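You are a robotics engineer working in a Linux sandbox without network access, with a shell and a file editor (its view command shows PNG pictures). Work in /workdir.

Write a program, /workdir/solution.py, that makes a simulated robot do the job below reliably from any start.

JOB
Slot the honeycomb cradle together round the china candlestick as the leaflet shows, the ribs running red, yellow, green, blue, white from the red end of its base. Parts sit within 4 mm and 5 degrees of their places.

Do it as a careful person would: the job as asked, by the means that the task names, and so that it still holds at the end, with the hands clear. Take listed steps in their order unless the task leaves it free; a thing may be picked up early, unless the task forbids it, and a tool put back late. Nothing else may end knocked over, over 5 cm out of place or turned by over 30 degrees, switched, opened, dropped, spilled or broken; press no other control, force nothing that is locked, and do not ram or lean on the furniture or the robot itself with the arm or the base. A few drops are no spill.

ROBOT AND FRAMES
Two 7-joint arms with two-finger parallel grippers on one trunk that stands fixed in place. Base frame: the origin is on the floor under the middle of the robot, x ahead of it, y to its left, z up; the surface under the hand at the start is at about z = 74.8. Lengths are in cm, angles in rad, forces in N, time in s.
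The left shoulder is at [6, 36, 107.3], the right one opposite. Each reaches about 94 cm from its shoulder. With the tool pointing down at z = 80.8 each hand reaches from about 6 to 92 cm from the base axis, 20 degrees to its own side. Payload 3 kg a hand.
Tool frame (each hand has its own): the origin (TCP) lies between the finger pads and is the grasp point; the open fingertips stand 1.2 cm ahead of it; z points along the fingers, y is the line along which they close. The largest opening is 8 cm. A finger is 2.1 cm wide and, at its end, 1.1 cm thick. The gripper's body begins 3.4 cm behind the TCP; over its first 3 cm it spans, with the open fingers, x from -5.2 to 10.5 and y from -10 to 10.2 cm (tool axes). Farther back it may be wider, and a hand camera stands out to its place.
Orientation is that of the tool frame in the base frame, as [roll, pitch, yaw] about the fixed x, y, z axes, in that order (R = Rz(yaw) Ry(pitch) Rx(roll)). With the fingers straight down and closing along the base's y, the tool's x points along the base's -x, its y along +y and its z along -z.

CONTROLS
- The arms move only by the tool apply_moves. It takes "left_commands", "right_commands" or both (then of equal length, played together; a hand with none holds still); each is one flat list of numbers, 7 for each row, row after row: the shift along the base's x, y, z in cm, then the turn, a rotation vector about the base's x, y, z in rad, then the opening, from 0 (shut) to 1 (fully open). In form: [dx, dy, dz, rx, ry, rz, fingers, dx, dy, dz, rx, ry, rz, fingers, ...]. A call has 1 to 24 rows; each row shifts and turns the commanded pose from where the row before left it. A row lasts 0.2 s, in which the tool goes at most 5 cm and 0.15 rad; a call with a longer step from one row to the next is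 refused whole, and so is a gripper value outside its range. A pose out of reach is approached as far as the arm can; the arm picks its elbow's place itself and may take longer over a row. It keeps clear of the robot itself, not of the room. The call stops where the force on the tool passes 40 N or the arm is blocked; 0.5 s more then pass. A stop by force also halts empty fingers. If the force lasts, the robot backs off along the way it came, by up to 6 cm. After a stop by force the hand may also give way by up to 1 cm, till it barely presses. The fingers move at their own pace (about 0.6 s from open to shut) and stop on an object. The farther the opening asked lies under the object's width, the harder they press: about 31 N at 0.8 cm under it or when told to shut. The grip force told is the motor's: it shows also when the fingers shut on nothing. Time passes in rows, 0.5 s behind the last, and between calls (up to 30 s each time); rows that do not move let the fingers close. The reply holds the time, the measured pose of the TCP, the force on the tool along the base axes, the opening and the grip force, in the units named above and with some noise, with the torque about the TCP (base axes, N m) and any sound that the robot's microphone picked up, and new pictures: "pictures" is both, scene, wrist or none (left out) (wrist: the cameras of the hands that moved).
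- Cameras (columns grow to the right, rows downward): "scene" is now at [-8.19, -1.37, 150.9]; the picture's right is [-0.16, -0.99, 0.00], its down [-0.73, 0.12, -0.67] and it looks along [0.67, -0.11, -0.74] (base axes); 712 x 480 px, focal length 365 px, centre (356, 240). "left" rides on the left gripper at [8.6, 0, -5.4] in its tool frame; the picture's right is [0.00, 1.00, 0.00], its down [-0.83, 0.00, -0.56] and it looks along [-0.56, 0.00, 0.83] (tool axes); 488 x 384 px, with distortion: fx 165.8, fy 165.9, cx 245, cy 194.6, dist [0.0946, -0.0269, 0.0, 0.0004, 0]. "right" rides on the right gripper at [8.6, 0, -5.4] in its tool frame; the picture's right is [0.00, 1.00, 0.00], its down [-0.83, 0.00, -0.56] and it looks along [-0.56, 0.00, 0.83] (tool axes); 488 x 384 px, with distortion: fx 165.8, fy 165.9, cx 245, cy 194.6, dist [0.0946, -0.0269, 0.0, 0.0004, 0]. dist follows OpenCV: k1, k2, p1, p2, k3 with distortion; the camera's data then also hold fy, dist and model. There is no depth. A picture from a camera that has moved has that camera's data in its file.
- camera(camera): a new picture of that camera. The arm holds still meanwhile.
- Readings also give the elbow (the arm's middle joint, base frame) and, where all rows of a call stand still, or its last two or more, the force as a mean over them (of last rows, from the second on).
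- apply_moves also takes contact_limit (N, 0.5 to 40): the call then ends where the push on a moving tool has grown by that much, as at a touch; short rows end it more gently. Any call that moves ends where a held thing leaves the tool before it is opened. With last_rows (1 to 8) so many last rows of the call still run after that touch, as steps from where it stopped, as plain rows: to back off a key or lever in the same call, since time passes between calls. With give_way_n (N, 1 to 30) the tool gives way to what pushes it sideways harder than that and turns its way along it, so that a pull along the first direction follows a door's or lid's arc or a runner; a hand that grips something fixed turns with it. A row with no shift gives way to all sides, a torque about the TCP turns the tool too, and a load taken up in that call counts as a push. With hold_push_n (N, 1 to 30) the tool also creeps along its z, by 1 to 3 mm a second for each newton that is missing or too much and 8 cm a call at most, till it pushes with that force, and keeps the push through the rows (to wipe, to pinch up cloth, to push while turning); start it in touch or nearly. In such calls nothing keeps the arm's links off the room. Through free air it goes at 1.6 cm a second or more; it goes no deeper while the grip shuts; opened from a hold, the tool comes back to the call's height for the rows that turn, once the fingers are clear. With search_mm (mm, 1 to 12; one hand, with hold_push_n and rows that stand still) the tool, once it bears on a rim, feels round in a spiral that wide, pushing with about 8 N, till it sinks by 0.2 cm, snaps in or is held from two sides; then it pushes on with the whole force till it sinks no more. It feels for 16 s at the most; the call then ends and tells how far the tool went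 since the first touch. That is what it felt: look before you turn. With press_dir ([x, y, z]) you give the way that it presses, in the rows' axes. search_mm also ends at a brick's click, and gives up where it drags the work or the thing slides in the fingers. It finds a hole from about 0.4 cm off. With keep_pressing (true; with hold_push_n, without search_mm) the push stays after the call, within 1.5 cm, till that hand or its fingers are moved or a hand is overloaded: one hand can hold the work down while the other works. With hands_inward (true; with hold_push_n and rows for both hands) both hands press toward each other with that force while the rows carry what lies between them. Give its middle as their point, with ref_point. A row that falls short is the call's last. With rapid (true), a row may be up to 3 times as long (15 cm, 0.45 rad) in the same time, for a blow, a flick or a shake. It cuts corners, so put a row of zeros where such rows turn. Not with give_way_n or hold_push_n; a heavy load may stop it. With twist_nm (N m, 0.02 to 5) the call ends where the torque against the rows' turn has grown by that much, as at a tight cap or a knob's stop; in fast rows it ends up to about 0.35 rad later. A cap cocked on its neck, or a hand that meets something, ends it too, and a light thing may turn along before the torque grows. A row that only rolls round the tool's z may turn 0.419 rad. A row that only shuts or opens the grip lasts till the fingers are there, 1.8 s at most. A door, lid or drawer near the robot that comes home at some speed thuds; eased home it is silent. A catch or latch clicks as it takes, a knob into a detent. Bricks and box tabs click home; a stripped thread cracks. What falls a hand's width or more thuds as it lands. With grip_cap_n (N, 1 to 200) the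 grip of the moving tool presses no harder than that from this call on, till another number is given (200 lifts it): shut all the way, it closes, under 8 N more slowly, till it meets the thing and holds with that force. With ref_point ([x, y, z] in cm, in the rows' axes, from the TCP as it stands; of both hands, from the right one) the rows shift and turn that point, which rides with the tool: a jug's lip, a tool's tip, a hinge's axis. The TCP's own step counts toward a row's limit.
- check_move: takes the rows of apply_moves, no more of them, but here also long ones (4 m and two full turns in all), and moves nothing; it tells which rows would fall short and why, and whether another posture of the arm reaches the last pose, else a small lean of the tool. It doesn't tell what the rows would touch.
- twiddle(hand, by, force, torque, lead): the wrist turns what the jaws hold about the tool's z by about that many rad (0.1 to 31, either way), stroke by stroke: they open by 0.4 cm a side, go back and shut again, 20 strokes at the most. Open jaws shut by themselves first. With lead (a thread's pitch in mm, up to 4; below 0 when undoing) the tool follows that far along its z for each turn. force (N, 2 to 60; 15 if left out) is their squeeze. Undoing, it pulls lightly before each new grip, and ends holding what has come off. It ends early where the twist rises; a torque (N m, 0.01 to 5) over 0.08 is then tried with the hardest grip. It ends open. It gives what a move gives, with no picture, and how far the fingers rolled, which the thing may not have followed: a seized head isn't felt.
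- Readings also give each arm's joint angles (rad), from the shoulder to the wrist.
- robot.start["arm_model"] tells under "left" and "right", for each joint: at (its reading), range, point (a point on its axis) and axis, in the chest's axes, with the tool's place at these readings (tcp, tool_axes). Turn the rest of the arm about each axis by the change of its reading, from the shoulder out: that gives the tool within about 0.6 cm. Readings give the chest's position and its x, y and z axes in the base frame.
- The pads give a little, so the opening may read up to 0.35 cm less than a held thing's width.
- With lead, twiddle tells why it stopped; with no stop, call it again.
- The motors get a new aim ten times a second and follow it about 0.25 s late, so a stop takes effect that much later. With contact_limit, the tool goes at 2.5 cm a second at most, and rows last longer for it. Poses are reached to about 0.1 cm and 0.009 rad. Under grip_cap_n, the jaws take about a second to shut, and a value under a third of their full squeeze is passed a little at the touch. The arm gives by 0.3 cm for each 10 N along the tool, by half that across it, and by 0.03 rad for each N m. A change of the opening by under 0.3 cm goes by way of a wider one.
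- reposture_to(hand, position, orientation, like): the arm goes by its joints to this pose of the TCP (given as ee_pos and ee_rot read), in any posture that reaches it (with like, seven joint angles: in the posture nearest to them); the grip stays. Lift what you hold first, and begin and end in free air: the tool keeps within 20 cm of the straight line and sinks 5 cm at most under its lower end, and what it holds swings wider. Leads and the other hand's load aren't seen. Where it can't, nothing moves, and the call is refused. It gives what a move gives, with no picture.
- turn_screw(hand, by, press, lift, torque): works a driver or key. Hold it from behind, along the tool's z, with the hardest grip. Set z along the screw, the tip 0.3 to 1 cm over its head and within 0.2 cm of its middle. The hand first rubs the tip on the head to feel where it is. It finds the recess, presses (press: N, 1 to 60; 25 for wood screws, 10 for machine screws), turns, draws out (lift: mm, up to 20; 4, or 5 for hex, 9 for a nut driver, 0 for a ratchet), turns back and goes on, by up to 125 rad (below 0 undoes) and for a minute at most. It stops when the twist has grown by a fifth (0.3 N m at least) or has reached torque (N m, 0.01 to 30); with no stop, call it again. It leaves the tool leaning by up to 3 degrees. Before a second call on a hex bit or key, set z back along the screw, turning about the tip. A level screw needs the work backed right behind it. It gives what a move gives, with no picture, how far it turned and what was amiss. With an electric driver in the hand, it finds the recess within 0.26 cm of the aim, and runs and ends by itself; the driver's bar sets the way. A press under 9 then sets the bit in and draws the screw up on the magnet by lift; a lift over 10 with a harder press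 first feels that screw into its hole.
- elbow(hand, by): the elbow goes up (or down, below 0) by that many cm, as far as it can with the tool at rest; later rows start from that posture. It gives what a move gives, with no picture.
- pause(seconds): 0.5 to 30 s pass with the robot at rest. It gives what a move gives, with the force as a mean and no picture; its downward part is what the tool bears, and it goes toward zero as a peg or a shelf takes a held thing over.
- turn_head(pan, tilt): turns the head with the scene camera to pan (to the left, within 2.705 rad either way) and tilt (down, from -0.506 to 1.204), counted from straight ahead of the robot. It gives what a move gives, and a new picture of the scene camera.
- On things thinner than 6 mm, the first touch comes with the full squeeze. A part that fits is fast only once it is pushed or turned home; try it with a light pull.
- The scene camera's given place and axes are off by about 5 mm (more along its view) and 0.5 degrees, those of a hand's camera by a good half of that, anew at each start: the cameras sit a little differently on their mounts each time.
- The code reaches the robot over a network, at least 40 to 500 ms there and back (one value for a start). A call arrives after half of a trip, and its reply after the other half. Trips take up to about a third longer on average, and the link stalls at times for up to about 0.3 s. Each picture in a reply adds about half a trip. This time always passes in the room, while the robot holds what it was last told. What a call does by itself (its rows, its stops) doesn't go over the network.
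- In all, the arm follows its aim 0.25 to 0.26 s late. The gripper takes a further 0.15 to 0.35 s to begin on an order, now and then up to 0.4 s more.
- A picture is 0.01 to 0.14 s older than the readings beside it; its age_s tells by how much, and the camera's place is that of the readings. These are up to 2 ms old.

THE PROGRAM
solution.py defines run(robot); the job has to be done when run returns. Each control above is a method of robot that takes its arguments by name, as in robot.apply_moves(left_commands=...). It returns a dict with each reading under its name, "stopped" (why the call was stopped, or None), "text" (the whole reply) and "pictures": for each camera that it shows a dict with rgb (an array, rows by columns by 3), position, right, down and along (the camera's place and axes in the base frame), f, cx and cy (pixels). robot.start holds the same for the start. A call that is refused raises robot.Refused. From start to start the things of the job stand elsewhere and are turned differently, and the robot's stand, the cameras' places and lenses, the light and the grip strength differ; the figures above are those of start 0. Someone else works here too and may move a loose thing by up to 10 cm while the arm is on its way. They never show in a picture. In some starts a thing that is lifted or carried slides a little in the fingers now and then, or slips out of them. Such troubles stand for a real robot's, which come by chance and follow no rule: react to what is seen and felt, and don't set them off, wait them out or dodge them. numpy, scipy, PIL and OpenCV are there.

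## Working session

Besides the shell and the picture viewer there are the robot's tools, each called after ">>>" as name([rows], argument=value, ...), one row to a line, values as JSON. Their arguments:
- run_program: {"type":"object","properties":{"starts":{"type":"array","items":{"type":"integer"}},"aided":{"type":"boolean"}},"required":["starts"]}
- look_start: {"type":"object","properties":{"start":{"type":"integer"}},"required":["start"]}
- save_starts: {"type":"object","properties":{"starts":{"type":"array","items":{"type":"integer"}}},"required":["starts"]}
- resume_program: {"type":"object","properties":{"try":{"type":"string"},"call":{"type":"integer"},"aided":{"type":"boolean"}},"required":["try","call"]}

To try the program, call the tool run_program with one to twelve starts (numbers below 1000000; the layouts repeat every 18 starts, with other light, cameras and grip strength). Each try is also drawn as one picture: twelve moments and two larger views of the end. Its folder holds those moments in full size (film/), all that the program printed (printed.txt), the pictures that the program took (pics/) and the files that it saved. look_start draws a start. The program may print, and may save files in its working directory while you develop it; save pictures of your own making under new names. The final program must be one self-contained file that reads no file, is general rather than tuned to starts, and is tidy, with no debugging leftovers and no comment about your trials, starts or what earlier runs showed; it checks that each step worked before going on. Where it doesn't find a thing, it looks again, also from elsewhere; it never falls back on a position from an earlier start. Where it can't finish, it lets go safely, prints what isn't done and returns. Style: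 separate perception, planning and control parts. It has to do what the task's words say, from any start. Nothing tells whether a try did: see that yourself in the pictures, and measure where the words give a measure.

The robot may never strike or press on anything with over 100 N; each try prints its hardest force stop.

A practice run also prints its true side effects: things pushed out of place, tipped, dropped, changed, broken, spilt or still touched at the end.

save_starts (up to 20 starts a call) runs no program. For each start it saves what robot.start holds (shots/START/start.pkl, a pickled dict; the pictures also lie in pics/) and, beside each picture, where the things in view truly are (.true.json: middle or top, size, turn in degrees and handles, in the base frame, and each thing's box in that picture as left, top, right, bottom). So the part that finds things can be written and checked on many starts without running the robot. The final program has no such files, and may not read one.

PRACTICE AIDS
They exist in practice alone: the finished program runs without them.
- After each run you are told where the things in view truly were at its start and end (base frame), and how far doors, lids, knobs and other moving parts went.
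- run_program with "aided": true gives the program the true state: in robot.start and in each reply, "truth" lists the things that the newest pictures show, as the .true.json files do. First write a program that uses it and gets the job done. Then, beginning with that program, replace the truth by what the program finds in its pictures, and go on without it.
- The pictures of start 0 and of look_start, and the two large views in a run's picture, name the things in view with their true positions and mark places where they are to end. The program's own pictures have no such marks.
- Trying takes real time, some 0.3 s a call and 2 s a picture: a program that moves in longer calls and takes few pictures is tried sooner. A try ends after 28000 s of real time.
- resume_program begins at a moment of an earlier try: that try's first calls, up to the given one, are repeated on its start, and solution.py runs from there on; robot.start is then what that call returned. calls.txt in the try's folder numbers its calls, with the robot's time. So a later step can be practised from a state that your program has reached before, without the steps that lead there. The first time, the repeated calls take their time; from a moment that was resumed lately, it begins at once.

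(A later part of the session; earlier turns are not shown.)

```bash
cd /workdir; sed -n '/===== fit/,$p' runs/011_start25/dev.txt | cut -c1-210 | sed 's/ q \[.*\]//' | head -48; echo; sed -n '/blue upper rib.\]/,$p' runs/011_start33/dev.txt | cut -c1-260 | sed 's/ q \[[^]]*\]//' | head -90
```

```text
===== fit ['side wall']
   plan left at [2.25 0.   8.95] z [-0.  0. -1.] yaw -90 -90 lean [-4.    0.04] [0.43 0.1 ] cost 6.1 stretch 70.7 63.2 bend 1.07 0.89
  #71 114.3 l look_closely n10 [85.06, 14.14, 88.49] F [0.67, 0.42, -0.14] [-0.01, -0.02, 0.02] w 8.02 0.1 
  #74 116.7 l look_closely n5 [76.2, 13.61, 88.87] F [-1.1, 0.21, 0.13] [0.02, 0.0, 0.03] w 8.02 0.1 
   remeasure 0.18 0
   prepared side wall true off [-0.06 -0.06  0.16] yaw -90.0 90.2 tilt 0 
  #77 122.3 l pick_up n12 [84.9, 18.79, 87.04] F [0.26, -0.18, 0.17] [0.01, 0.03, -0.04] w 3.25 0.1 
   still 0.09
  #80 125.2 l pick_up n7 [85.01, 19.01, 83.57] F [0.1, -0.3, -0.1] [0.02, -0.02, -0.02] w 3.25 0.1 
  #81 126.8 l pick_up n3 [85.01, 19.02, 83.57] F [0.0, -0.1, -0.05] [0.0, -0.03, 0.0] w 0.96 27.1 
  #82 128.4 l pick_up n5 [84.66, 18.79, 86.03] F [-0.9, -0.5, -0.9] [0.01, -0.04, 0.01] w 0.92 26.8 
  #84 133.3 l deliver n18 [63.36, -7.2, 88.34] F [-1.0, 0.4, -0.8] [0.0, -0.01, 0.01] w 0.92 27.3 
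  #85 134.6 l deliver n3 [63.42, -7.21, 88.47] F [0.09, -0.17, -0.22] [0.04, 0.02, 0.01] w 0.92 26.8 
  #86 136.0 l deliver n4 [63.47, -7.23, 88.53] F [0.23, 0.0, -0.09] [-0.01, 0.01, 0.01] w 0.92 26.8 
   held side wall true off [-0.06 -0.2   0.21] yaw -90.0 90.1 tilt 1 
  #88 138.7 l lower n9 [63.52, -7.11, 86.04] F [0.0, 2.2, 1.8] [-0.13, 0.04, -0.07] w 0.92 26.8 stopped in row 9 (left hand): the force on the tool changed by as much as w
  #89 140.1 l lower n3 [63.42, -7.08, 85.78] F [-0.1, 1.8, 0.7] [-0.11, -0.09, -0.07] w 0.92 26.2 stopped in row 3 (left hand): the force on the tool changed by as much as
  #90 141.3 l lower n2 [63.38, -7.21, 85.69] F [-0.3, -0.4, 0.7] [-0.04, -0.02, -0.03] w 0.92 27.2 stopped in row 2 (left hand): the force on the tool changed by as much a
  #91 142.3 l lower n2 [63.47, -7.24, 85.67] F [-2.1, 3.1, 10.2] [-0.19, 0.17, -0.03] w 0.92 27.1 
  #92 144.4 l let_go n3 [63.47, -7.23, 85.69] F [0.0, 0.15, 0.35] [0.0, 0.01, 0.01] w 1.8 0.0 
  #93 145.8 l let_go n4 [63.47, -7.11, 89.05] F [0.3, -0.3, 0.2] [0.0, -0.01, 0.0] w 1.8 0.0 
  #95 149.8 l look_closely n12 [62.62, -12.21, 90.32] F [0.34, -0.08, -0.19] [-0.01, 0.0, -0.02] w 8.01 0.0 
  #98 152.2 l look_closely n5 [53.85, -11.84, 90.34] F [-1.04, 0.43, 0.14] [-0.01, 0.01, 0.0] w 8.01 0.0 
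   seat side wall [ 0.78 -0.09  0.51] [ 0.05 -3.34 -0.21] 0.22
===== correct ['side wall']
  #101 158.4 l correct n12 [63.36, -16.36, 93.31] F [-0.06, -0.02, 0.18] [0.01, -0.01, 0.01] w 0.0 18.6 
  #102 159.6 l correct n3 [63.4, -16.16, 93.43] F [0.37, -0.29, 0.19] [-0.01, -0.02, 0.04] w 0.0 19.0 
  #103 162.2 l correct n9 [63.43, -16.23, 88.48] F [0.1, -0.1, 0.6] [0.03, -0.03, 0.01] w 0.0 19.2 
  #104 164.8 l correct n11 [63.54, -16.18, 87.94] F [0.5, -0.2, 1.1] [-0.01, 0.05, 0.0] w 0.0 18.7 stopped in row 10 (left hand): the force on the tool changed by as much 
  #105 165.8 l correct n2 [63.27, -16.15, 88.28] F [0.0, 1.4, 0.2] [-0.03, 0.01, -0.02] w 0.0 19.2 
  #106 167.4 l correct n5 [63.16, -16.12, 94.42] F [0.4, 0.7, 0.4] [0.02, 0.02, 0.03] w 0.0 18.6 
  #108 171.6 l look_closely n12 [63.01, -12.09, 90.26] F [-0.5, 0.4, -0.5] [0.0, -0.02, 0.0] w 8.01 0.0 
  #111 174.0 l look_closely n5 [54.21, -11.88, 90.35] F [-0.68, 0.46, 0.17] [0.03, 0.0, 0.0] w 8.01 0.0 
   seat side wall [ 0.79 -0.1   0.49] [-0.02 -3.56 -0.29] 0.23
===== correct ['side wall']
  #114 179.7 l correct n12 [63.3, -16.49, 93.33] F [0.15, -0.29, 0.37] [0.01, 0.01, 0.01] w 0.02 20.9 
  #115 181.1 l correct n4 [63.42, -16.18, 93.42] F [0.08, 0.04, -0.07] [-0.03, 0.03, 0.02] w 0.02 21.1 
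  #116 182.3 l correct n3 [63.42, -16.19, 93.41] F [-0.17, -0.16, -0.24] [0.03, 0.0, 0.03] w 0.02 20.9 
  #117 184.9 l correct n9 [63.35, -16.18, 88.43] F [0.0, 0.1, -0.8] [0.02, 0.02, 0.0] w 0.02 21.0 
  #118 187.4 l correct n11 [63.55, -16.16, 87.94] F [0.0, -0.3, 0.6] [-0.01, 0.01, 0.02] w 0.02 21.1 stopped in row 10 (left hand): the force on the tool changed by as muc
  #119 188.5 l correct n2 [63.28, -16.15, 88.34] F [-0.4, -0.5, 0.5] [0.03, 0.01, 0.0] w 0.02 21.0 
  #120 190.1 l correct n5 [63.17, -16.09, 94.31] F [0.1, 0.4, -0.4] [0.0, -0.03, 0.03] w 0.02 21.1 
  #122 194.3 l look_closely n12 [62.91, -12.14, 90.27] F [0.49, -0.33, -0.35] [-0.02, 0.0, 0.0] w 7.98 0.0 
  #125 196.8 l look_closely n5 [54.12, -12.39, 90.17] F [-0.65, 0.24, 0.2] [0.01, -0.01, -0.03] w 7.98 0.1 
   seat side wall [ 0.8  -0.13  0.49] [-0.05 -3.44 -0.24] 0.23
===== correct ['side wall']
  #128 202.9 l correct n12 [63.42, -16.04, 93.64] F [0.36, -0.31, -0.2] [-0.02, 0.0, -0.01] w 0.0 19.7 
  #129 204.3 l correct n4 [63.38, -16.19, 93.36] F [0.09, 0.13, -0.19] [-0.03, -0.02, 0.01] w 0.0 19.7 

===== fit ['blue upper rib']
   plan right at [0.   0.   4.95] z [ 0.  0. -1.] yaw 0 0 lean [-0.31 -9.95] [0.37 0.1 ] cost 5.8 stretch 47.4 54.8 bend 0.43 0.73
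  #445 720.3 r look_closely n13 [66.24, -24.89, 84.69] F [0.8, 0.14, -0.21] [0.0, -0.02, 0.02] w 7.99 0.1 
  #448 722.5 r look_closely n5 [66.08, -33.5, 84.6] F [-0.01, -0.51, -0.13] [0.0, -0.03, 0.02] w 7.99 0.0 
   remeasure 0.21 0
   prepared blue upper rib true off [-0.04 -0.01  0.04] yaw 0.0 -0.0 tilt 0 
  #451 726.5 r pick_up n9 [61.43, -27.26, 83.63] F [0.8, -0.2, -0.1] [-0.01, -0.01, 0.01] w 3.6 0.1 
  #452 727.9 r pick_up n4 [61.51, -27.18, 83.48] F [0.2, -0.29, -0.33] [-0.04, -0.02, 0.02] w 3.6 0.1 
  #453 729.3 r pick_up n4 [61.51, -27.26, 83.48] F [0.08, -0.23, 0.19] [0.0, 0.01, -0.02] w 3.6 0.0 
   still 0.18
  #456 732.9 r pick_up n8 [61.64, -27.33, 79.62] F [0.9, -0.1, -0.4] [0.01, 0.0, 0.01] w 3.6 0.1 
  #457 734.5 r pick_up n3 [61.6, -27.24, 79.61] F [0.19, 1.49, 0.04] [0.08, -0.01, 0.06] w 0.96 22.4 
  #458 736.1 r pick_up n5 [61.59, -27.67, 82.19] F [-0.8, 1.0, -0.4] [-0.01, -0.01, 0.0] w 0.92 21.9 
  #460 740.0 r deliver n13 [63.24, -8.71, 91.95] F [-0.2, 0.1, 0.0] [0.03, -0.02, -0.01] w 0.92 22.4 
  #461 741.2 r deliver n3 [63.34, -8.95, 92.12] F [0.02, 0.0, 0.08] [0.03, 0.0, 0.02] w 0.92 22.0 
  #462 742.4 r deliver n3 [63.43, -8.9, 92.03] F [0.21, -0.13, -0.21] [-0.02, 0.0, -0.02] w 0.92 22.3 
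   held blue upper rib true off [-0.1   0.09 -1.18] yaw 0.0 -0.3 tilt 2 !!!
  #464 746.1 r lower n16 [63.49, -8.87, 87.44] F [0.0, 0.7, 0.5] [-0.02, -0.01, 0.03] w 0.92 22.1 stopped in row 14 (right hand): the force on the tool changed by as much as was asked; the commanded pose now lies on the r
  #465 747.2 r lower n4 [63.51, -8.86, 87.42] F [-0.8, -0.1, -0.2] [0.03, 0.05, 0.01] w 0.92 22.1 stopped in row 2 (right hand): the force on the tool changed by as much as was asked; the commanded pose now lies on the ro
  #466 748.5 r lower n4 [63.55, -8.82, 87.43] F [1.1, -0.4, 1.3] [0.01, -0.02, -0.02] w 0.92 22.2 stopped in row 3 (right hand): the force on the tool changed by as much as was asked; the commanded pose now lies on the ro
  #467 749.9 r lower n4 [63.55, -8.86, 87.42] F [-0.3, 1.3, 1.1] [-0.01, -0.07, -0.02] w 0.92 22.1 stopped in row 4 (right hand): the force on the tool changed by as much as was asked; the commanded pose now lies on the r
  #468 751.0 r lower n2 [63.48, -8.8, 88.1] F [0.6, 0.9, 0.4] [-0.02, 0.01, 0.01] w 0.92 21.7 
  #469 751.8 r lower n1 [63.66, -8.94, 88.11] F [-0.3, 0.5, 1.1] [0.06, 0.03, -0.05] w 0.92 22.4 
  #470 753.2 r lower n6 [63.7, -9.0, 87.46] F [-0.4, 0.1, 0.9] [0.03, -0.02, 0.05] w 0.92 22.1 stopped in row 4 (right hand): the force on the tool changed by as much as was asked; the commanded pose now lies on the row's
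  #471 754.3 r lower n4 [63.68, -9.02, 87.45] F [-0.2, 0.9, 1.6] [0.05, -0.08, 0.0] w 0.92 21.9 stopped in row 3 (right hand): the force on the tool changed by as much as was asked; the commanded pose now lies on the row'
  #472 755.6 r lower n4 [63.65, -9.02, 87.41] F [-1.7, 1.7, 0.5] [0.04, 0.02, 0.01] w 0.92 22.3 stopped in row 3 (right hand): the force on the tool changed by as much as was asked; the commanded pose now lies on the row'
  #473 756.9 r lower n4 [63.65, -9.02, 87.39] F [-1.1, 1.0, 1.2] [0.06, -0.01, 0.02] w 0.92 21.8 stopped in row 4 (right hand): the force on the tool changed by as much as was asked; the commanded pose now lies on the row
  #474 757.9 r lower n2 [63.75, -9.13, 88.09] F [0.4, 1.1, 0.0] [0.05, 0.02, 0.03] w 0.92 21.7 
  #475 758.9 r lower n2 [63.08, -8.99, 88.16] F [0.5, -1.1, 0.1] [0.01, -0.05, 0.05] w 0.92 21.7 
  #476 760.4 r lower n6 [63.15, -8.91, 87.41] F [1.9, -1.5, 1.8] [-0.05, -0.08, -0.02] w 0.92 21.8 stopped in row 4 (right hand): the force on the tool changed by as much as was asked; the commanded pose now lies on the r
  #477 761.6 r lower n4 [63.18, -8.91, 87.39] F [1.7, 0.3, 0.9] [-0.06, 0.02, -0.03] w 0.92 22.0 stopped in row 3 (right hand): the force on the tool changed by as much as was asked; the commanded pose now lies on the row
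  #478 762.8 r lower n4 [63.19, -8.89, 87.39] F [0.2, -0.1, 1.8] [-0.02, -0.02, -0.03] w 0.92 22.4 stopped in row 3 (right hand): the force on the tool changed by as much as was asked; the commanded pose now lies on the r
  #479 764.2 r lower n4 [63.19, -8.88, 87.39] F [0.3, -1.2, 1.5] [-0.01, -0.03, -0.08] w 0.92 22.2 stopped in row 4 (right hand): the force on the tool changed by as much as was asked; the commanded pose now lies on the r
  #480 765.2 r lower n2 [63.25, -8.9, 88.03] F [0.9, -0.4, 0.1] [0.0, -0.01, -0.01] w 0.92 21.8 
  #481 766.4 r lower n1 [63.3, -8.72, 88.02] F [-0.3, -2.2, 0.0] [-0.02, 0.0, -0.04] w 0.92 21.8 stopped in row 1 (right hand): the force on the tool changed by as much as was asked; the commanded pose now lies on the row
  #482 767.9 r lower n6 [63.36, -8.76, 87.41] F [0.2, -0.9, 0.2] [-0.03, -0.04, -0.02] w 0.92 22.4 stopped in row 4 (right hand): the force on the tool changed by as much as was asked; the commanded pose now lies on the r
  #483 769.0 r lower n4 [63.26, -8.76, 87.39] F [1.3, -0.6, 0.6] [0.02, -0.13, 0.01] w 0.92 22.4 stopped in row 3 (right hand): the force on the tool changed by as much as was asked; the commanded pose now lies on the row
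  #484 770.3 r lower n4 [63.25, -8.76, 87.38] F [-0.9, -0.2, 1.3] [-0.03, -0.01, -0.01] w 0.92 22.0 stopped in row 3 (right hand): the force on the tool changed by as much as was asked; the commanded pose now lies on the 
  #485 771.6 r lower n4 [63.29, -8.76, 87.37] F [-0.4, -0.2, 0.5] [-0.02, -0.06, -0.02] w 0.92 22.2 stopped in row 4 (right hand): the force on the tool changed by as much as was asked; the commanded pose now lies on the 
  #486 772.6 r lower n2 [63.26, -8.75, 88.07] F [-0.1, -0.1, -0.8] [0.03, -0.02, 0.03] w 0.92 21.7 
  #487 773.6 r lower n2 [63.42, -9.1, 88.0] F [1.0, 1.8, 1.1] [0.14, 0.03, 0.02] w 0.92 22.3 
  #488 775.0 r lower n6 [63.35, -9.18, 87.38] F [0.5, 0.8, 0.7] [0.06, -0.04, -0.01] w 0.92 22.1 stopped in row 4 (right hand): the force on the tool changed by as much as was asked; the commanded pose now lies on the row
  #489 776.1 r lower n4 [63.4, -9.18, 87.37] F [-0.4, 1.2, 1.3] [0.02, -0.05, 0.0] w 0.92 22.3 stopped in row 3 (right hand): the force on the tool changed by as much as was asked; the commanded pose now lies on the row's
  #490 777.4 r lower n4 [63.41, -9.18, 87.36] F [-1.1, -0.3, 1.0] [0.0, -0.04, -0.01] w 0.92 22.4 stopped in row 3 (right hand): the force on the tool changed by as much as was asked; the commanded pose now lies on the ro
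  #491 778.8 r lower n4 [63.42, -9.17, 87.36] F [0.1, 0.7, 1.6] [-0.01, -0.03, -0.02] w 0.92 22.3 stopped in row 4 (right hand): the force on the tool changed by as much as was asked; the commanded pose now lies on the ro
  #492 779.8 r lower n2 [63.29, -9.15, 88.01] F [-0.6, -0.2, 0.4] [0.02, 0.02, 0.03] w 0.92 21.7 
  #493 781.1 r lower n2 [63.9, -8.95, 88.06] F [-1.1, -0.4, 0.4] [0.0, 0.03, 0.01] w 0.92 22.2 stopped in row 2 (right hand): the force on the tool changed by as much as was asked; the commanded pose now lies on the row's
  #494 782.2 r lower n6 [63.92, -8.95, 88.02] F [0.0, -0.5, 0.2] [-0.02, 0.0, 0.03] w 0.92 21.6 stopped in row 2 (right hand): the force on the tool changed by as much as was asked; the commanded pose now lies on the row'
  #495 783.6 r lower n6 [63.85, -8.96, 87.55] F [-1.5, -0.3, 0.5] [-0.05, -0.04, -0.01] w 0.92 22.0 stopped in row 4 (right hand): the force on the tool changed by as much as was asked; the commanded pose now lies on the 
  #496 784.8 r lower n5 [63.91, -8.93, 87.54] F [-3.1, -1.1, 3.4] [-0.01, 0.09, 0.02] w 0.92 21.8 stopped in row 3 (right hand): the force on the tool changed by as much as was asked; the commanded pose now lies on the ro
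  #497 786.2 r lower n4 [63.85, -8.97, 87.46] F [-4.1, -0.7, 2.2] [-0.03, 0.1, 0.03] w 0.92 22.1 stopped in row 4 (right hand): the force on the tool changed by as much as was asked; the commanded pose now lies on the row
  #498 787.5 r lower n2 [63.94, -8.95, 87.97] F [-3.5, -0.8, -0.1] [0.01, 0.15, 0.02] w 0.92 21.6 
  #499 788.7 r lower n3 [62.9, -8.91, 88.1] F [3.1, 0.9, 0.5] [-0.02, -0.2, -0.04] w 0.92 22.0 
  #500 790.1 r lower n6 [63.0, -8.9, 87.47] F [3.4, 0.3, 1.2] [0.01, -0.22, 0.02] w 0.92 22.0 stopped in row 4 (right hand): the force on the tool changed by as much as was asked; the commanded pose now lies on the row's 
  #501 791.4 r lower n4 [63.03, -8.91, 87.42] F [4.5, -0.4, -0.3] [0.03, -0.25, 0.0] w 0.92 21.9 stopped in row 3 (right hand): the force on the tool changed by as much as was asked; the commanded pose now lies on the row
  #502 792.8 r lower n4 [63.04, -8.95, 87.42] F [5.1, 0.8, 0.7] [0.03, -0.31, -0.01] w 0.92 22.3 stopped in row 4 (right hand): the force on the tool changed by as much as was asked; the commanded pose now lies on the row
  #503 794.2 r lower n4 [63.09, -8.98, 87.37] F [3.0, 0.6, 1.5] [0.0, -0.17, -0.02] w 0.92 22.5 stopped in row 4 (right hand): the force on the tool changed by as much as was asked; the commanded pose now lies on the row'
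   FAILED lower
  #504 796.7 r deliver n8 [63.3, -8.95, 91.88] F [0.6, -0.2, -2.0] [-0.02, 0.02, 0.02] w 0.92 21.8 
  #506 800.8 r deliver n13 [61.52, -27.27, 82.67] F [-0.8, 0.6, -0.1] [0.01, 0.01, -0.01] w 0.92 22.1 
  #507 802.0 r deliver n3 [61.53, -27.15, 82.06] F [0.1, 0.06, -0.3] [-0.02, -0.02, 0.01] w 0.92 22.2 
  #508 803.2 r deliver n3 [61.65, -27.28, 82.27] F [-0.15, -0.04, -0.2] [0.01, 0.0, 0.01] w 0.92 21.8 
   held blue upper rib true off [-0.14  0.17 -1.06] yaw 0.0 -0.2 tilt 10 !!!
  #510 804.7 r lower n8 [61.67, -27.18, 81.86] F [-0.3, 0.3, 1.0] [0.02, -0.02, -0.04] w 0.92 22.2 stopped in row 3 (right hand): the force on the tool changed by as much as was asked; the commanded pose now lies on the r
  #511 805.8 r lower n7 [61.71, -27.18, 81.85] F [0.4, -0.5, 0.9] [0.04, -0.01, 0.02] w 0.92 22.1 stopped in row 2 (right hand): the force on the tool changed by as much as was asked; the commanded pose now lies on the ro
  #512 807.0 r lower n7 [61.73, -27.27, 81.81] F [-0.2, 0.2, 0.2] [-0.02, -0.03, 0.02] w 0.92 22.1 stopped in row 3 (right hand): the force on the tool changed by as much as was asked; the commanded pose now lies on the r
  #513 808.4 r lower n7 [61.62, -27.25, 81.79] F [0.0, -0.7, 1.0] [0.03, -0.05, -0.01] w 0.93 21.9 stopped in row 4 (right hand): the force on the tool changed by as much as was asked; the commanded pose now lies on the r
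  #514 809.4 r lower n2 [61.71, -27.25, 82.48] F [-0.3, -0.3, -0.2] [0.04, 0.02, 0.0] w 0.93 22.3 
  #515 810.2 r lower n1 [61.82, -27.23, 82.47] F [0.7, -0.1, -0.2] [0.02, 0.0, 0.0] w 0.93 22.3 
  #516 811.5 r lower n8 [61.65, -27.2, 81.8] F [0.0, 0.3, 0.2] [-0.01, -0.03, -0.02] w 0.93 22.0 stopped in row 4 (right hand): the force on the tool changed by as much as was asked; the commanded pose now lies on the row
  #517 812.6 r lower n7 [61.65, -27.21, 81.8] F [0.5, -0.5, 1.1] [0.01, 0.06, 0.01] w 0.93 21.8 stopped in row 2 (right hand): the force on the tool changed by as much as was asked; the commanded pose now lies on the row'
  #518 813.9 r lower n7 [61.68, -27.22, 81.8] F [1.1, -0.5, 1.3] [0.01, 0.04, 0.02] w 0.93 22.1 stopped in row 3 (right hand): the force on the tool changed by as much as was asked; the commanded pose now lies on the row'
  #519 815.1 r lower n7 [61.75, -27.16, 81.83] F [0.0, -0.5, 1.7] [-0.02, 0.03, 0.01] w 0.92 21.6 stopped in row 3 (right hand): the force on the tool changed by as much as was asked; the commanded pose now lies on the ro
  #520 816.1 r lower n2 [61.79, -27.13, 82.45] F [0.6, -0.4, 0.0] [-0.02, 0.01, 0.01] w 0.92 22.3 
  #521 817.1 r lower n2 [61.26, -27.31, 82.52] F [0.4, 0.3, -0.7] [0.0, -0.01, -0.01] w 0.92 22.2 
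  #522 818.5 r lower n8 [61.32, -27.29, 81.78] F [0.3, 0.2, -1.3] [0.01, 0.01, 0.0] w 0.93 22.3 stopped in row 4 (right hand): the force on the tool changed by as much as was asked; the commanded pose now lies on the row'
  #523 819.6 r lower n7 [61.33, -27.3, 81.77] F [0.2, -0.2, 0.9] [-0.01, -0.06, 0.01] w 0.93 22.3 stopped in row 2 (right hand): the force on the tool changed by as much as was asked; the commanded pose now lies on the ro
  #524 820.8 r lower n7 [61.32, -27.29, 81.77] F [-0.9, -0.1, 0.8] [-0.02, -0.07, 0.01] w 0.93 21.7 stopped in row 3 (right hand): the force on the tool changed by as much as was asked; the commanded pose now lies on the 
  #525 822.2 r lower n7 [61.32, -27.41, 81.71] F [-0.5, 0.3, 0.2] [0.0, 0.0, -0.01] w 0.95 22.7 stopped in row 4 (right hand): the force on the tool changed by as much as was asked; the commanded pose now lies on the row'
  #526 823.3 r lower n2 [61.18, -27.34, 82.28] F [-0.3, -0.1, 0.4] [0.0, 0.02, -0.01] w 0.95 22.1 
  #527 824.3 r lower n2 [61.47, -26.91, 82.29] F [0.1, 0.5, 0.1] [-0.01, -0.04, 0.04] w 0.95 22.4 
  #528 825.6 r lower n8 [61.61, -26.99, 81.85] F [0.9, -0.2, -0.2] [0.0, -0.01, 0.0] w 0.95 22.1 stopped in row 4 (right hand): the force on the tool changed by as much as was asked; the commanded pose now lies on the row
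  #529 826.8 r lower n7 [61.6, -26.99, 81.84] F [0.2, 0.0, 1.5] [0.02, 0.09, 0.01] w 0.94 22.2 stopped in row 3 (right hand): the force on the tool changed by as much as was asked; the commanded pose now lies on the row's
  #530 828.0 r lower n7 [61.61, -27.04, 81.81] F [-2.0, 0.2, 3.2] [0.05, 0.09, 0.03] w 0.95 22.2 stopped in row 3 (right hand): the force on the tool changed by as much as was asked; the commanded pose now lies on the row
  #531 829.4 r lower n7 [61.53, -27.09, 81.79] F [1.4, 0.1, 1.6] [0.01, -0.03, -0.01] w 0.94 22.3 stopped in row 4 (right hand): the force on the tool changed by as much as was asked; the commanded pose now lies on the ro
  #532 830.4 r lower n2 [61.49, -27.08, 82.44] F [-0.7, 0.0, -0.1] [0.0, 0.03, 0.02] w 0.94 21.9 
  #533 831.4 r lower n2 [61.71, -27.39, 82.4] F [0.3, 0.9, 0.1] [-0.03, -0.02, 0.01] w 0.94 22.0 
  #534 833.0 r lower n8 [61.67, -27.46, 81.69] F [-0.4, -0.2, 0.5] [-0.01, -0.01, -0.03] w 0.94 21.9 stopped in row 4 (right hand): the force on the tool changed by as much as was asked; the commanded pose now lies on the
  #535 834.1 r lower n6 [61.64, -27.46, 81.68] F [-0.7, -0.2, 0.7] [-0.04, 0.03, 0.0] w 0.94 22.0 stopped in row 2 (right hand): the force on the tool changed by as much as was asked; the commanded pose now lies on the ro
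  #536 835.3 r lower n6 [61.63, -27.48, 81.68] F [-0.6, -0.9, 1.2] [0.04, 0.02, 0.0] w 0.94 21.9 stopped in row 3 (right hand): the force on the tool changed by as much as was asked; the commanded pose now lies on the row
```

```bash
cd /workdir; grep -h "held" runs/011_*/dev.txt | grep -v "^  #" | awk '{print}' | grep '!!!' | cut -c1-200; echo; for s in 29 23 26 21 27 28 30 31 33 34 35; do echo "-- $s"; sed -n '/fit ..candlestick/,/RESULT/p' runs/011_start$s/dev.txt | grep -E "held|seat|RESULT|prepared|lower n|let_go n3" | cut -c1-150 | sed 's/ q \[.*//' ; done
```

```text
   held top rail true off [0.   0.21 0.28] yaw 90.0 90.2 tilt 0 !!!
   held red lower rib true off [ 0.21 -0.04 -0.22] yaw 0.0 -0.2 tilt 1 !!!
   held red lower rib true off [ 0.2   0.04 -1.25] yaw 0.0 0.1 tilt 7 !!!
   held blue lower rib true off [-0.06 -0.05 -0.35] yaw -180.0 -179.8 tilt 3 !!!
   held white lower rib true off [-0.07 -0.01 -0.67] yaw -180.0 -180.0 tilt 4 !!!
   held top rail true off [0.02 0.27 0.15] yaw -90.0 90.2 tilt 0 !!!
   held top rail true off [ 0.02 -0.08  0.32] yaw -90.0 90.4 tilt 1 !!!
   held green lower rib true off [-0.13  0.01 -0.34] yaw 0.0 0.1 tilt 4 !!!
   held blue lower rib true off [-0.01  0.08 -0.42] yaw 0.0 0.3 tilt 1 !!!
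   held white lower rib true off [ 0.21  0.04 -0.5 ] yaw 0.0 -0.4 tilt 3 !!!
   held side wall true off [ 0.02 -0.09  0.3 ] yaw -90.0 90.2 tilt 0 !!!
   held top rail true off [0.04 0.27 0.31] yaw -90.0 89.9 tilt 0 !!!
   held yellow lower rib true off [-0.01 -0.03  0.33] yaw 0.0 0.3 tilt 0 !!!
   held white lower rib true off [-0.1  -0.01 -0.45] yaw 180.0 179.6 tilt 4 !!!
   held candlestick true off [-0.03  0.11 -0.3 ] yaw -89.0 -90.1 tilt 62 !!!
   held blue upper rib true off [-0.1   0.09 -1.18] yaw 0.0 -0.3 tilt 2 !!!
   held blue upper rib true off [-0.14  0.17 -1.06] yaw 0.0 -0.2 tilt 10 !!!
   held candlestick true off [ 0.03  0.22 -0.33] yaw -107.0 -89.9 tilt 61 !!!

-- 29
   prepared candlestick true off [0.02 0.05 0.1 ] yaw -9.0 -90.3 tilt 90 
   held candlestick true off [-0.01  0.09  0.05] yaw -120.0 -90.0 tilt 89 
  #448 724.5 r lower n24 [43.3, -0.48, 83.14] F [0.2, 0.3, -3.2] [-0.11, 0.04, -0.04] w 3.98 42.0
  #449 726.5 r let_go n3 [43.3, -0.47, 83.15] F [0.18, 0.07, -0.22] [0.03, -0.02, 0.03] w 4.5 0.1
   seat candlestick [0.63 0.01 0.05] [-0.   -0.38 -0.14] 0.18
   seat candlestick [ 0.6  -0.01  0.05] [-0.   -0.49 -0.11] 0.17
   seat candlestick [0.66 0.03 0.12] [ 0.   -0.84 -0.14] 0.18
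   seat candlestick [0.56 0.01 0.12] [-0.   -1.8   0.04] 0.15
   RESULT candlestick true off [ 0.05 -0.4   0.05] yaw -30.0 -90.0 tilt 89 !!!
-- 23
   prepared candlestick true off [-0.01 -0.09 -0.02] yaw -9.0 -90.0 tilt 90 
   held candlestick true off [-0.02  0.14 -0.1 ] yaw -90.0 -89.9 tilt 64 
  #333 610.3 r lower n24 [58.52, -10.58, 83.17] F [0.1, -0.5, -1.3] [-0.06, 0.0, 0.08] w 3.97 18.6
  #334 612.2 r let_go n3 [58.49, -10.58, 83.17] F [-0.22, -0.14, -0.31] [0.01, 0.0, 0.01] w 4.38 0.1
   seat candlestick [0.17 0.04 0.09] [0.   0.52 0.28] 0.14
   RESULT candlestick true off [ 0.04 -0.25 -0.02] yaw -14.0 -89.9 tilt 90 
-- 26
   prepared candlestick true off [ 0.02  0.04 -0.07] yaw -9.0 -90.4 tilt 90 
   held candlestick true off [ 0.02  0.09 -0.07] yaw -98.0 -90.0 tilt 89 
  #314 531.9 r lower n24 [58.3, -10.56, 83.1] F [0.3, 0.4, -1.2] [-0.12, 0.01, 0.01] w 3.97 40.4
  #315 533.4 r let_go n3 [58.3, -10.55, 83.1] F [0.02, -0.09, -0.44] [0.0, 0.0, -0.01] w 4.38 0.0
   seat candlestick [0.58 0.   0.13] [-0.   -0.81  0.22] 0.13
   seat candlestick [0.18 0.09 0.2 ] [ 0.   -0.97  0.37] 0.14
   RESULT candlestick true off [ 0.08 -0.03 -0.16] yaw -6.0 -90.0 tilt 90 
-- 21
   prepared candlestick true off [ 0.04  0.   -0.06] yaw -9.0 -90.0 tilt 90 
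   held candlestick true off [-0.05  0.1  -0.08] yaw -61.0 -90.0 tilt 89 
  #349 589.3 r lower n24 [58.43, -0.48, 83.14] F [0.3, -0.1, -2.1] [-0.1, 0.06, -0.03] w 3.98 39.4
  #350 591.0 r let_go n3 [58.48, -0.48, 83.14] F [0.05, 0.02, -0.29] [-0.01, 0.02, 0.01] w 4.41 0.1
   seat candlestick [0.56 0.05 0.14] [ 0.   -0.97 -0.2 ] 0.18
   seat candlestick [0.06 0.04 0.06] [-0.   -0.07 -0.03] 0.18
   RESULT candlestick true off [ 0.06  0.06 -0.19] yaw -176.0 -90.0 tilt 90 
-- 27
   prepared candlestick true off [ 0.02 -0.03  0.03] yaw -9.0 -90.0 tilt 90 
   held candlestick true off [-0.05  0.11 -0.02] yaw -104.0 -89.7 tilt 88 
  #336 611.3 r lower n24 [68.29, -10.73, 83.14] F [0.5, 0.3, -3.1] [-0.07, -0.01, 0.0] w 4.01 31.1
  #337 612.9 r let_go n3 [68.3, -10.74, 83.14] F [-0.14, 0.06, -0.48] [0.01, -0.03, 0.0] w 4.42 0.2
   seat candlestick [ 0.12 -0.05  0.09] [ 0.   -0.35 -0.1 ] 0.13
   RESULT candlestick true off [ 0.03 -0.26 -0.11] yaw -32.0 -90.0 tilt 90 
-- 28
   prepared candlestick true off [-0.   -0.03  0.01] yaw -9.0 -90.1 tilt 90 
   held candlestick true off [-0.01  0.02 -0.06] yaw -93.0 -90.0 tilt 65 
  #320 547.3 r lower n24 [63.2, -0.81, 83.09] F [0.2, -0.3, 0.2] [-0.04, 0.09, -0.01] w 3.97 19.7
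  #321 548.8 r let_go n3 [63.1, -0.81, 83.11] F [0.63, -0.19, 0.05] [0.0, -0.01, -0.05] w 4.4 0.5
   seat candlestick [ 0.32 -0.16  0.08] [ 0.   -0.12  0.46] 0.16
   seat candlestick [ 0.13 -0.11  0.14] [-0.   -1.04  0.23] 0.17
   RESULT candlestick true off [-0.16 -0.04 -0.12] yaw -179.0 -90.0 tilt 90 
-- 30
   prepared candlestick true off [ 0.02 -0.03 -0.02] yaw -9.0 -90.1 tilt 90 
   held candlestick true off [ 0.02 -0.01 -0.02] yaw -123.0 -89.9 tilt 89 
  #336 607.3 r lower n24 [68.44, -10.52, 83.13] F [0.3, -0.5, -2.3] [-0.06, -0.02, 0.0] w 4.07 38.4
  #337 608.9 r let_go n3 [68.45, -10.52, 83.14] F [-0.09, -0.11, -0.35] [-0.03, 0.0, -0.01] w 4.54 0.1
   seat candlestick [ 0.35 -0.03  0.11] [ 0.   -0.21  0.03] 0.16
   seat candlestick [0.2  0.02 0.14] [ 0.   -0.32  0.05] 0.18
   RESULT candlestick true off [ 0.05 -0.01 -0.17] yaw -5.0 -90.0 tilt 90 
-- 31
   prepared candlestick true off [-0.02  0.02  0.04] yaw -9.0 -90.3 tilt 90 
   held candlestick true off [ 0.01 -0.01  0.03] yaw -63.0 -89.9 tilt 89 
  #312 566.9 r lower n24 [58.37, -10.51, 83.17] F [-0.6, -0.2, -2.0] [-0.11, -0.02, -0.01] w 4.05 37.5
  #313 568.7 r let_go n3 [58.37, -10.51, 83.17] F [0.12, 0.24, -0.14] [-0.06, 0.0, 0.01] w 4.45 0.0
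   seat candlestick [0.61 0.   0.12] [-0. -0. -0.] 0.15
   seat candlestick [ 0.06 -0.01  0.18] [-0.   -1.13 -0.07] 0.15
   RESULT candlestick true off [-0.06  0.07 -0.09] yaw -1.0 -90.0 tilt 90 
-- 33
   prepared candlestick true off [-0.   -0.02  0.02] yaw -9.0 -90.0 tilt 90 
   held candlestick true off [-0.03  0.11 -0.3 ] yaw -89.0 -90.1 tilt 62 !!!
  #327 530.5 r lower n24 [63.37, -5.78, 83.11] F [0.1, -0.3, 0.9] [-0.02, 0.11, -0.01] w 3.96 20.3
  #328 532.1 r let_go n3 [63.4, -5.67, 83.13] F [-0.09, 0.01, 0.07] [0.0, -0.02, -0.02] w 4.45 0.1
   seat candlestick [ 0.44 -0.    0.14] [ 0.   -0.19  0.18] 0.17
   seat candlestick [ 0.09 -0.02  0.12] [ 0.   -0.53 -0.12] 0.18
   RESULT candlestick true off [-0.06  0.04 -0.09] yaw -2.0 -90.0 tilt 90 
-- 34
   prepared candlestick true off [ 0.02 -0.03 -0.12] yaw -9.0 -90.2 tilt 90 
   held candlestick true off [ 0.03  0.22 -0.33] yaw -107.0 -89.9 tilt 61 !!!
  #322 653.7 r lower n24 [68.38, -0.69, 83.13] F [0.5, -1.0, 1.3] [-0.01, 0.11, -0.02] w 3.97 21.8
  #323 655.7 r let_go n3 [68.39, -0.69, 83.13] F [-0.12, -0.17, -0.16] [0.01, 0.03, 0.02] w 4.46 0.2
   seat candlestick [ 0.29 -0.09  0.12] [-0.   -0.21  0.38] 0.18
   seat candlestick [0.21 0.   0.05] [ 0.   -0.4   0.36] 0.2
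   RESULT candlestick true off [-0.02 -0.04 -0.21] yaw -179.0 -90.0 tilt 90 
-- 35
   prepared candlestick true off [-0.01  0.06  0.08] yaw -9.0 -90.2 tilt 90 
   held candlestick true off [-0.01  0.21 -0.13] yaw -91.0 -90.1 tilt 63 
  #317 554.0 r lower n24 [58.42, -0.65, 83.2] F [0.1, -0.4, -1.5] [-0.05, 0.01, 0.0] w 3.9 34.1
  #318 555.7 r let_go n3 [58.43, -0.5, 83.2] F [-0.06, -0.69, -0.16] [0.0, 0.0, 0.03] w 4.4 0.0
   seat candlestick [ 0.2 -0.   0.1] [-0.   -0.68  0.16] 0.16
   RESULT candlestick true off [ 0.05 -0.02 -0.03] yaw -8.0 -90.0 tilt 90 
```

```bash
cd /workdir; python3 dev/logshow.py 011_start33 held 1 4 held:0-0 held:2-2 held:5-5 held:7-7 held:8-8 held:11-12; python3 dev/logshow.py 011_start35 held2 1 4 held:13-14; sed -n '/===== correct ..candle/,/RESULT/p' runs/011_start29/dev.txt | cut -c1-200 | sed 's/ q \[[^]]*\]//' | head -32
```

```text
===== correct ['candlestick']
  #458 739.0 r correct n8 [43.52, -13.69, 88.12] F [0.6, 0.0, 0.4] [0.0, 0.0, -0.01] w 0.0 32.6 
  #459 740.5 r correct n4 [43.37, -13.46, 88.12] F [-0.1, -0.08, 0.33] [0.04, -0.04, -0.01] w 0.0 32.9 
  #460 742.0 r correct n3 [43.39, -13.55, 88.11] F [0.03, 0.26, 0.08] [0.03, 0.01, -0.02] w 0.0 32.2 
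  #461 744.7 r correct n9 [43.27, -13.64, 83.14] F [-0.1, 0.0, -0.3] [-0.01, -0.02, -0.02] w 0.0 32.9 
  #462 746.1 r correct n9 [43.23, -13.18, 83.11] F [-0.1, -0.5, 0.3] [-0.01, 0.03, -0.01] w 0.0 32.6 stopped in row 4 (right hand): the force on the tool changed
  #463 747.2 r correct n2 [43.37, -13.57, 83.12] F [-0.5, -0.1, -0.7] [-0.01, 0.0, -0.03] w 0.0 32.6 
  #464 748.9 r correct n5 [43.49, -13.62, 89.12] F [-0.1, 0.1, 0.2] [0.0, -0.03, 0.0] w 0.0 32.0 
  #466 752.4 r look_closely n8 [47.2, 5.79, 89.01] F [-0.21, 0.76, 0.18] [-0.02, -0.01, 0.02] w 7.99 0.1 
  #469 755.1 r look_closely n5 [38.85, 5.88, 88.87] F [-0.72, -0.17, 0.02] [0.01, -0.03, 0.0] w 7.99 0.1 
   seat candlestick [ 0.6  -0.01  0.05] [-0.   -0.49 -0.11] 0.17
===== correct ['candlestick']
  #472 758.8 r correct n8 [43.65, -13.4, 88.13] F [0.3, 1.1, 0.3] [0.0, 0.03, 0.02] w 0.0 32.0 
  #473 760.3 r correct n4 [43.33, -13.47, 88.15] F [-0.18, 0.03, 0.02] [-0.02, 0.01, -0.01] w 0.0 32.5 
  #474 761.7 r correct n3 [43.4, -13.54, 88.13] F [0.15, 0.25, 0.04] [0.01, -0.01, 0.05] w 0.0 32.5 
  #475 764.4 r correct n9 [43.36, -13.62, 83.1] F [0.4, -0.1, -0.1] [0.02, 0.01, -0.01] w 0.0 32.6 
  #476 765.8 r correct n9 [43.39, -13.14, 83.15] F [0.1, -0.9, -0.3] [-0.01, 0.0, -0.01] w 0.0 32.3 stopped in row 4 (right hand): the force on the tool changed 
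  #477 766.9 r correct n2 [43.38, -13.51, 83.14] F [1.2, 0.1, -0.4] [-0.01, 0.0, 0.05] w 0.0 32.8 
  #478 768.6 r correct n5 [43.38, -13.63, 89.05] F [0.5, 0.5, 0.8] [0.04, 0.0, 0.01] w 0.0 32.3 
  #480 772.2 r look_closely n8 [47.16, 6.08, 88.9] F [-0.12, 0.63, 0.18] [-0.01, -0.03, 0.03] w 7.98 0.1 
  #483 774.8 r look_closely n5 [39.31, 5.72, 89.07] F [-0.55, -0.54, 0.22] [0.02, 0.0, -0.03] w 7.98 0.0 
   seat candlestick [0.66 0.03 0.12] [ 0.   -0.84 -0.14] 0.18
===== correct ['candlestick']
  #486 778.9 r correct n8 [43.28, -13.68, 88.13] F [0.2, -0.3, 0.1] [0.01, 0.01, -0.01] w 0.0 32.6 
  #487 780.2 r correct n3 [43.26, -13.55, 88.14] F [-0.13, -0.07, -0.04] [0.01, 0.01, -0.01] w 0.0 32.3 
  #488 781.5 r correct n3 [43.36, -13.54, 88.13] F [0.21, -0.42, -0.1] [0.03, 0.01, -0.02] w 0.0 32.8 
  #489 784.8 r correct n9 [43.41, -13.52, 83.09] F [0.3, 0.2, 0.4] [0.04, 0.01, 0.02] w 0.0 32.1 stopped in row 9 (right hand): the force on the tool changed by 
  #490 786.0 r correct n9 [43.34, -13.4, 83.1] F [-0.7, -1.6, -0.9] [0.03, 0.01, 0.01] w 0.0 32.0 stopped in row 3 (right hand): the force on the tool changed by
  #491 787.1 r correct n2 [43.39, -13.6, 83.12] F [-0.1, -0.6, 0.2] [0.03, 0.02, 0.01] w 0.0 32.7 
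  #492 788.8 r correct n5 [43.35, -13.62, 89.2] F [0.5, 1.2, 0.8] [-0.01, 0.03, -0.01] w 0.0 32.1 
  #494 792.2 r look_closely n8 [47.4, 5.85, 89.02] F [0.22, 0.41, 0.21] [-0.02, -0.01, 0.0] w 7.95 0.0 
  #497 795.0 r look_closely n5 [39.3, 6.01, 89.09] F [-0.47, -0.2, -0.19] [-0.01, -0.01, -0.01] w 7.95 0.1 
```

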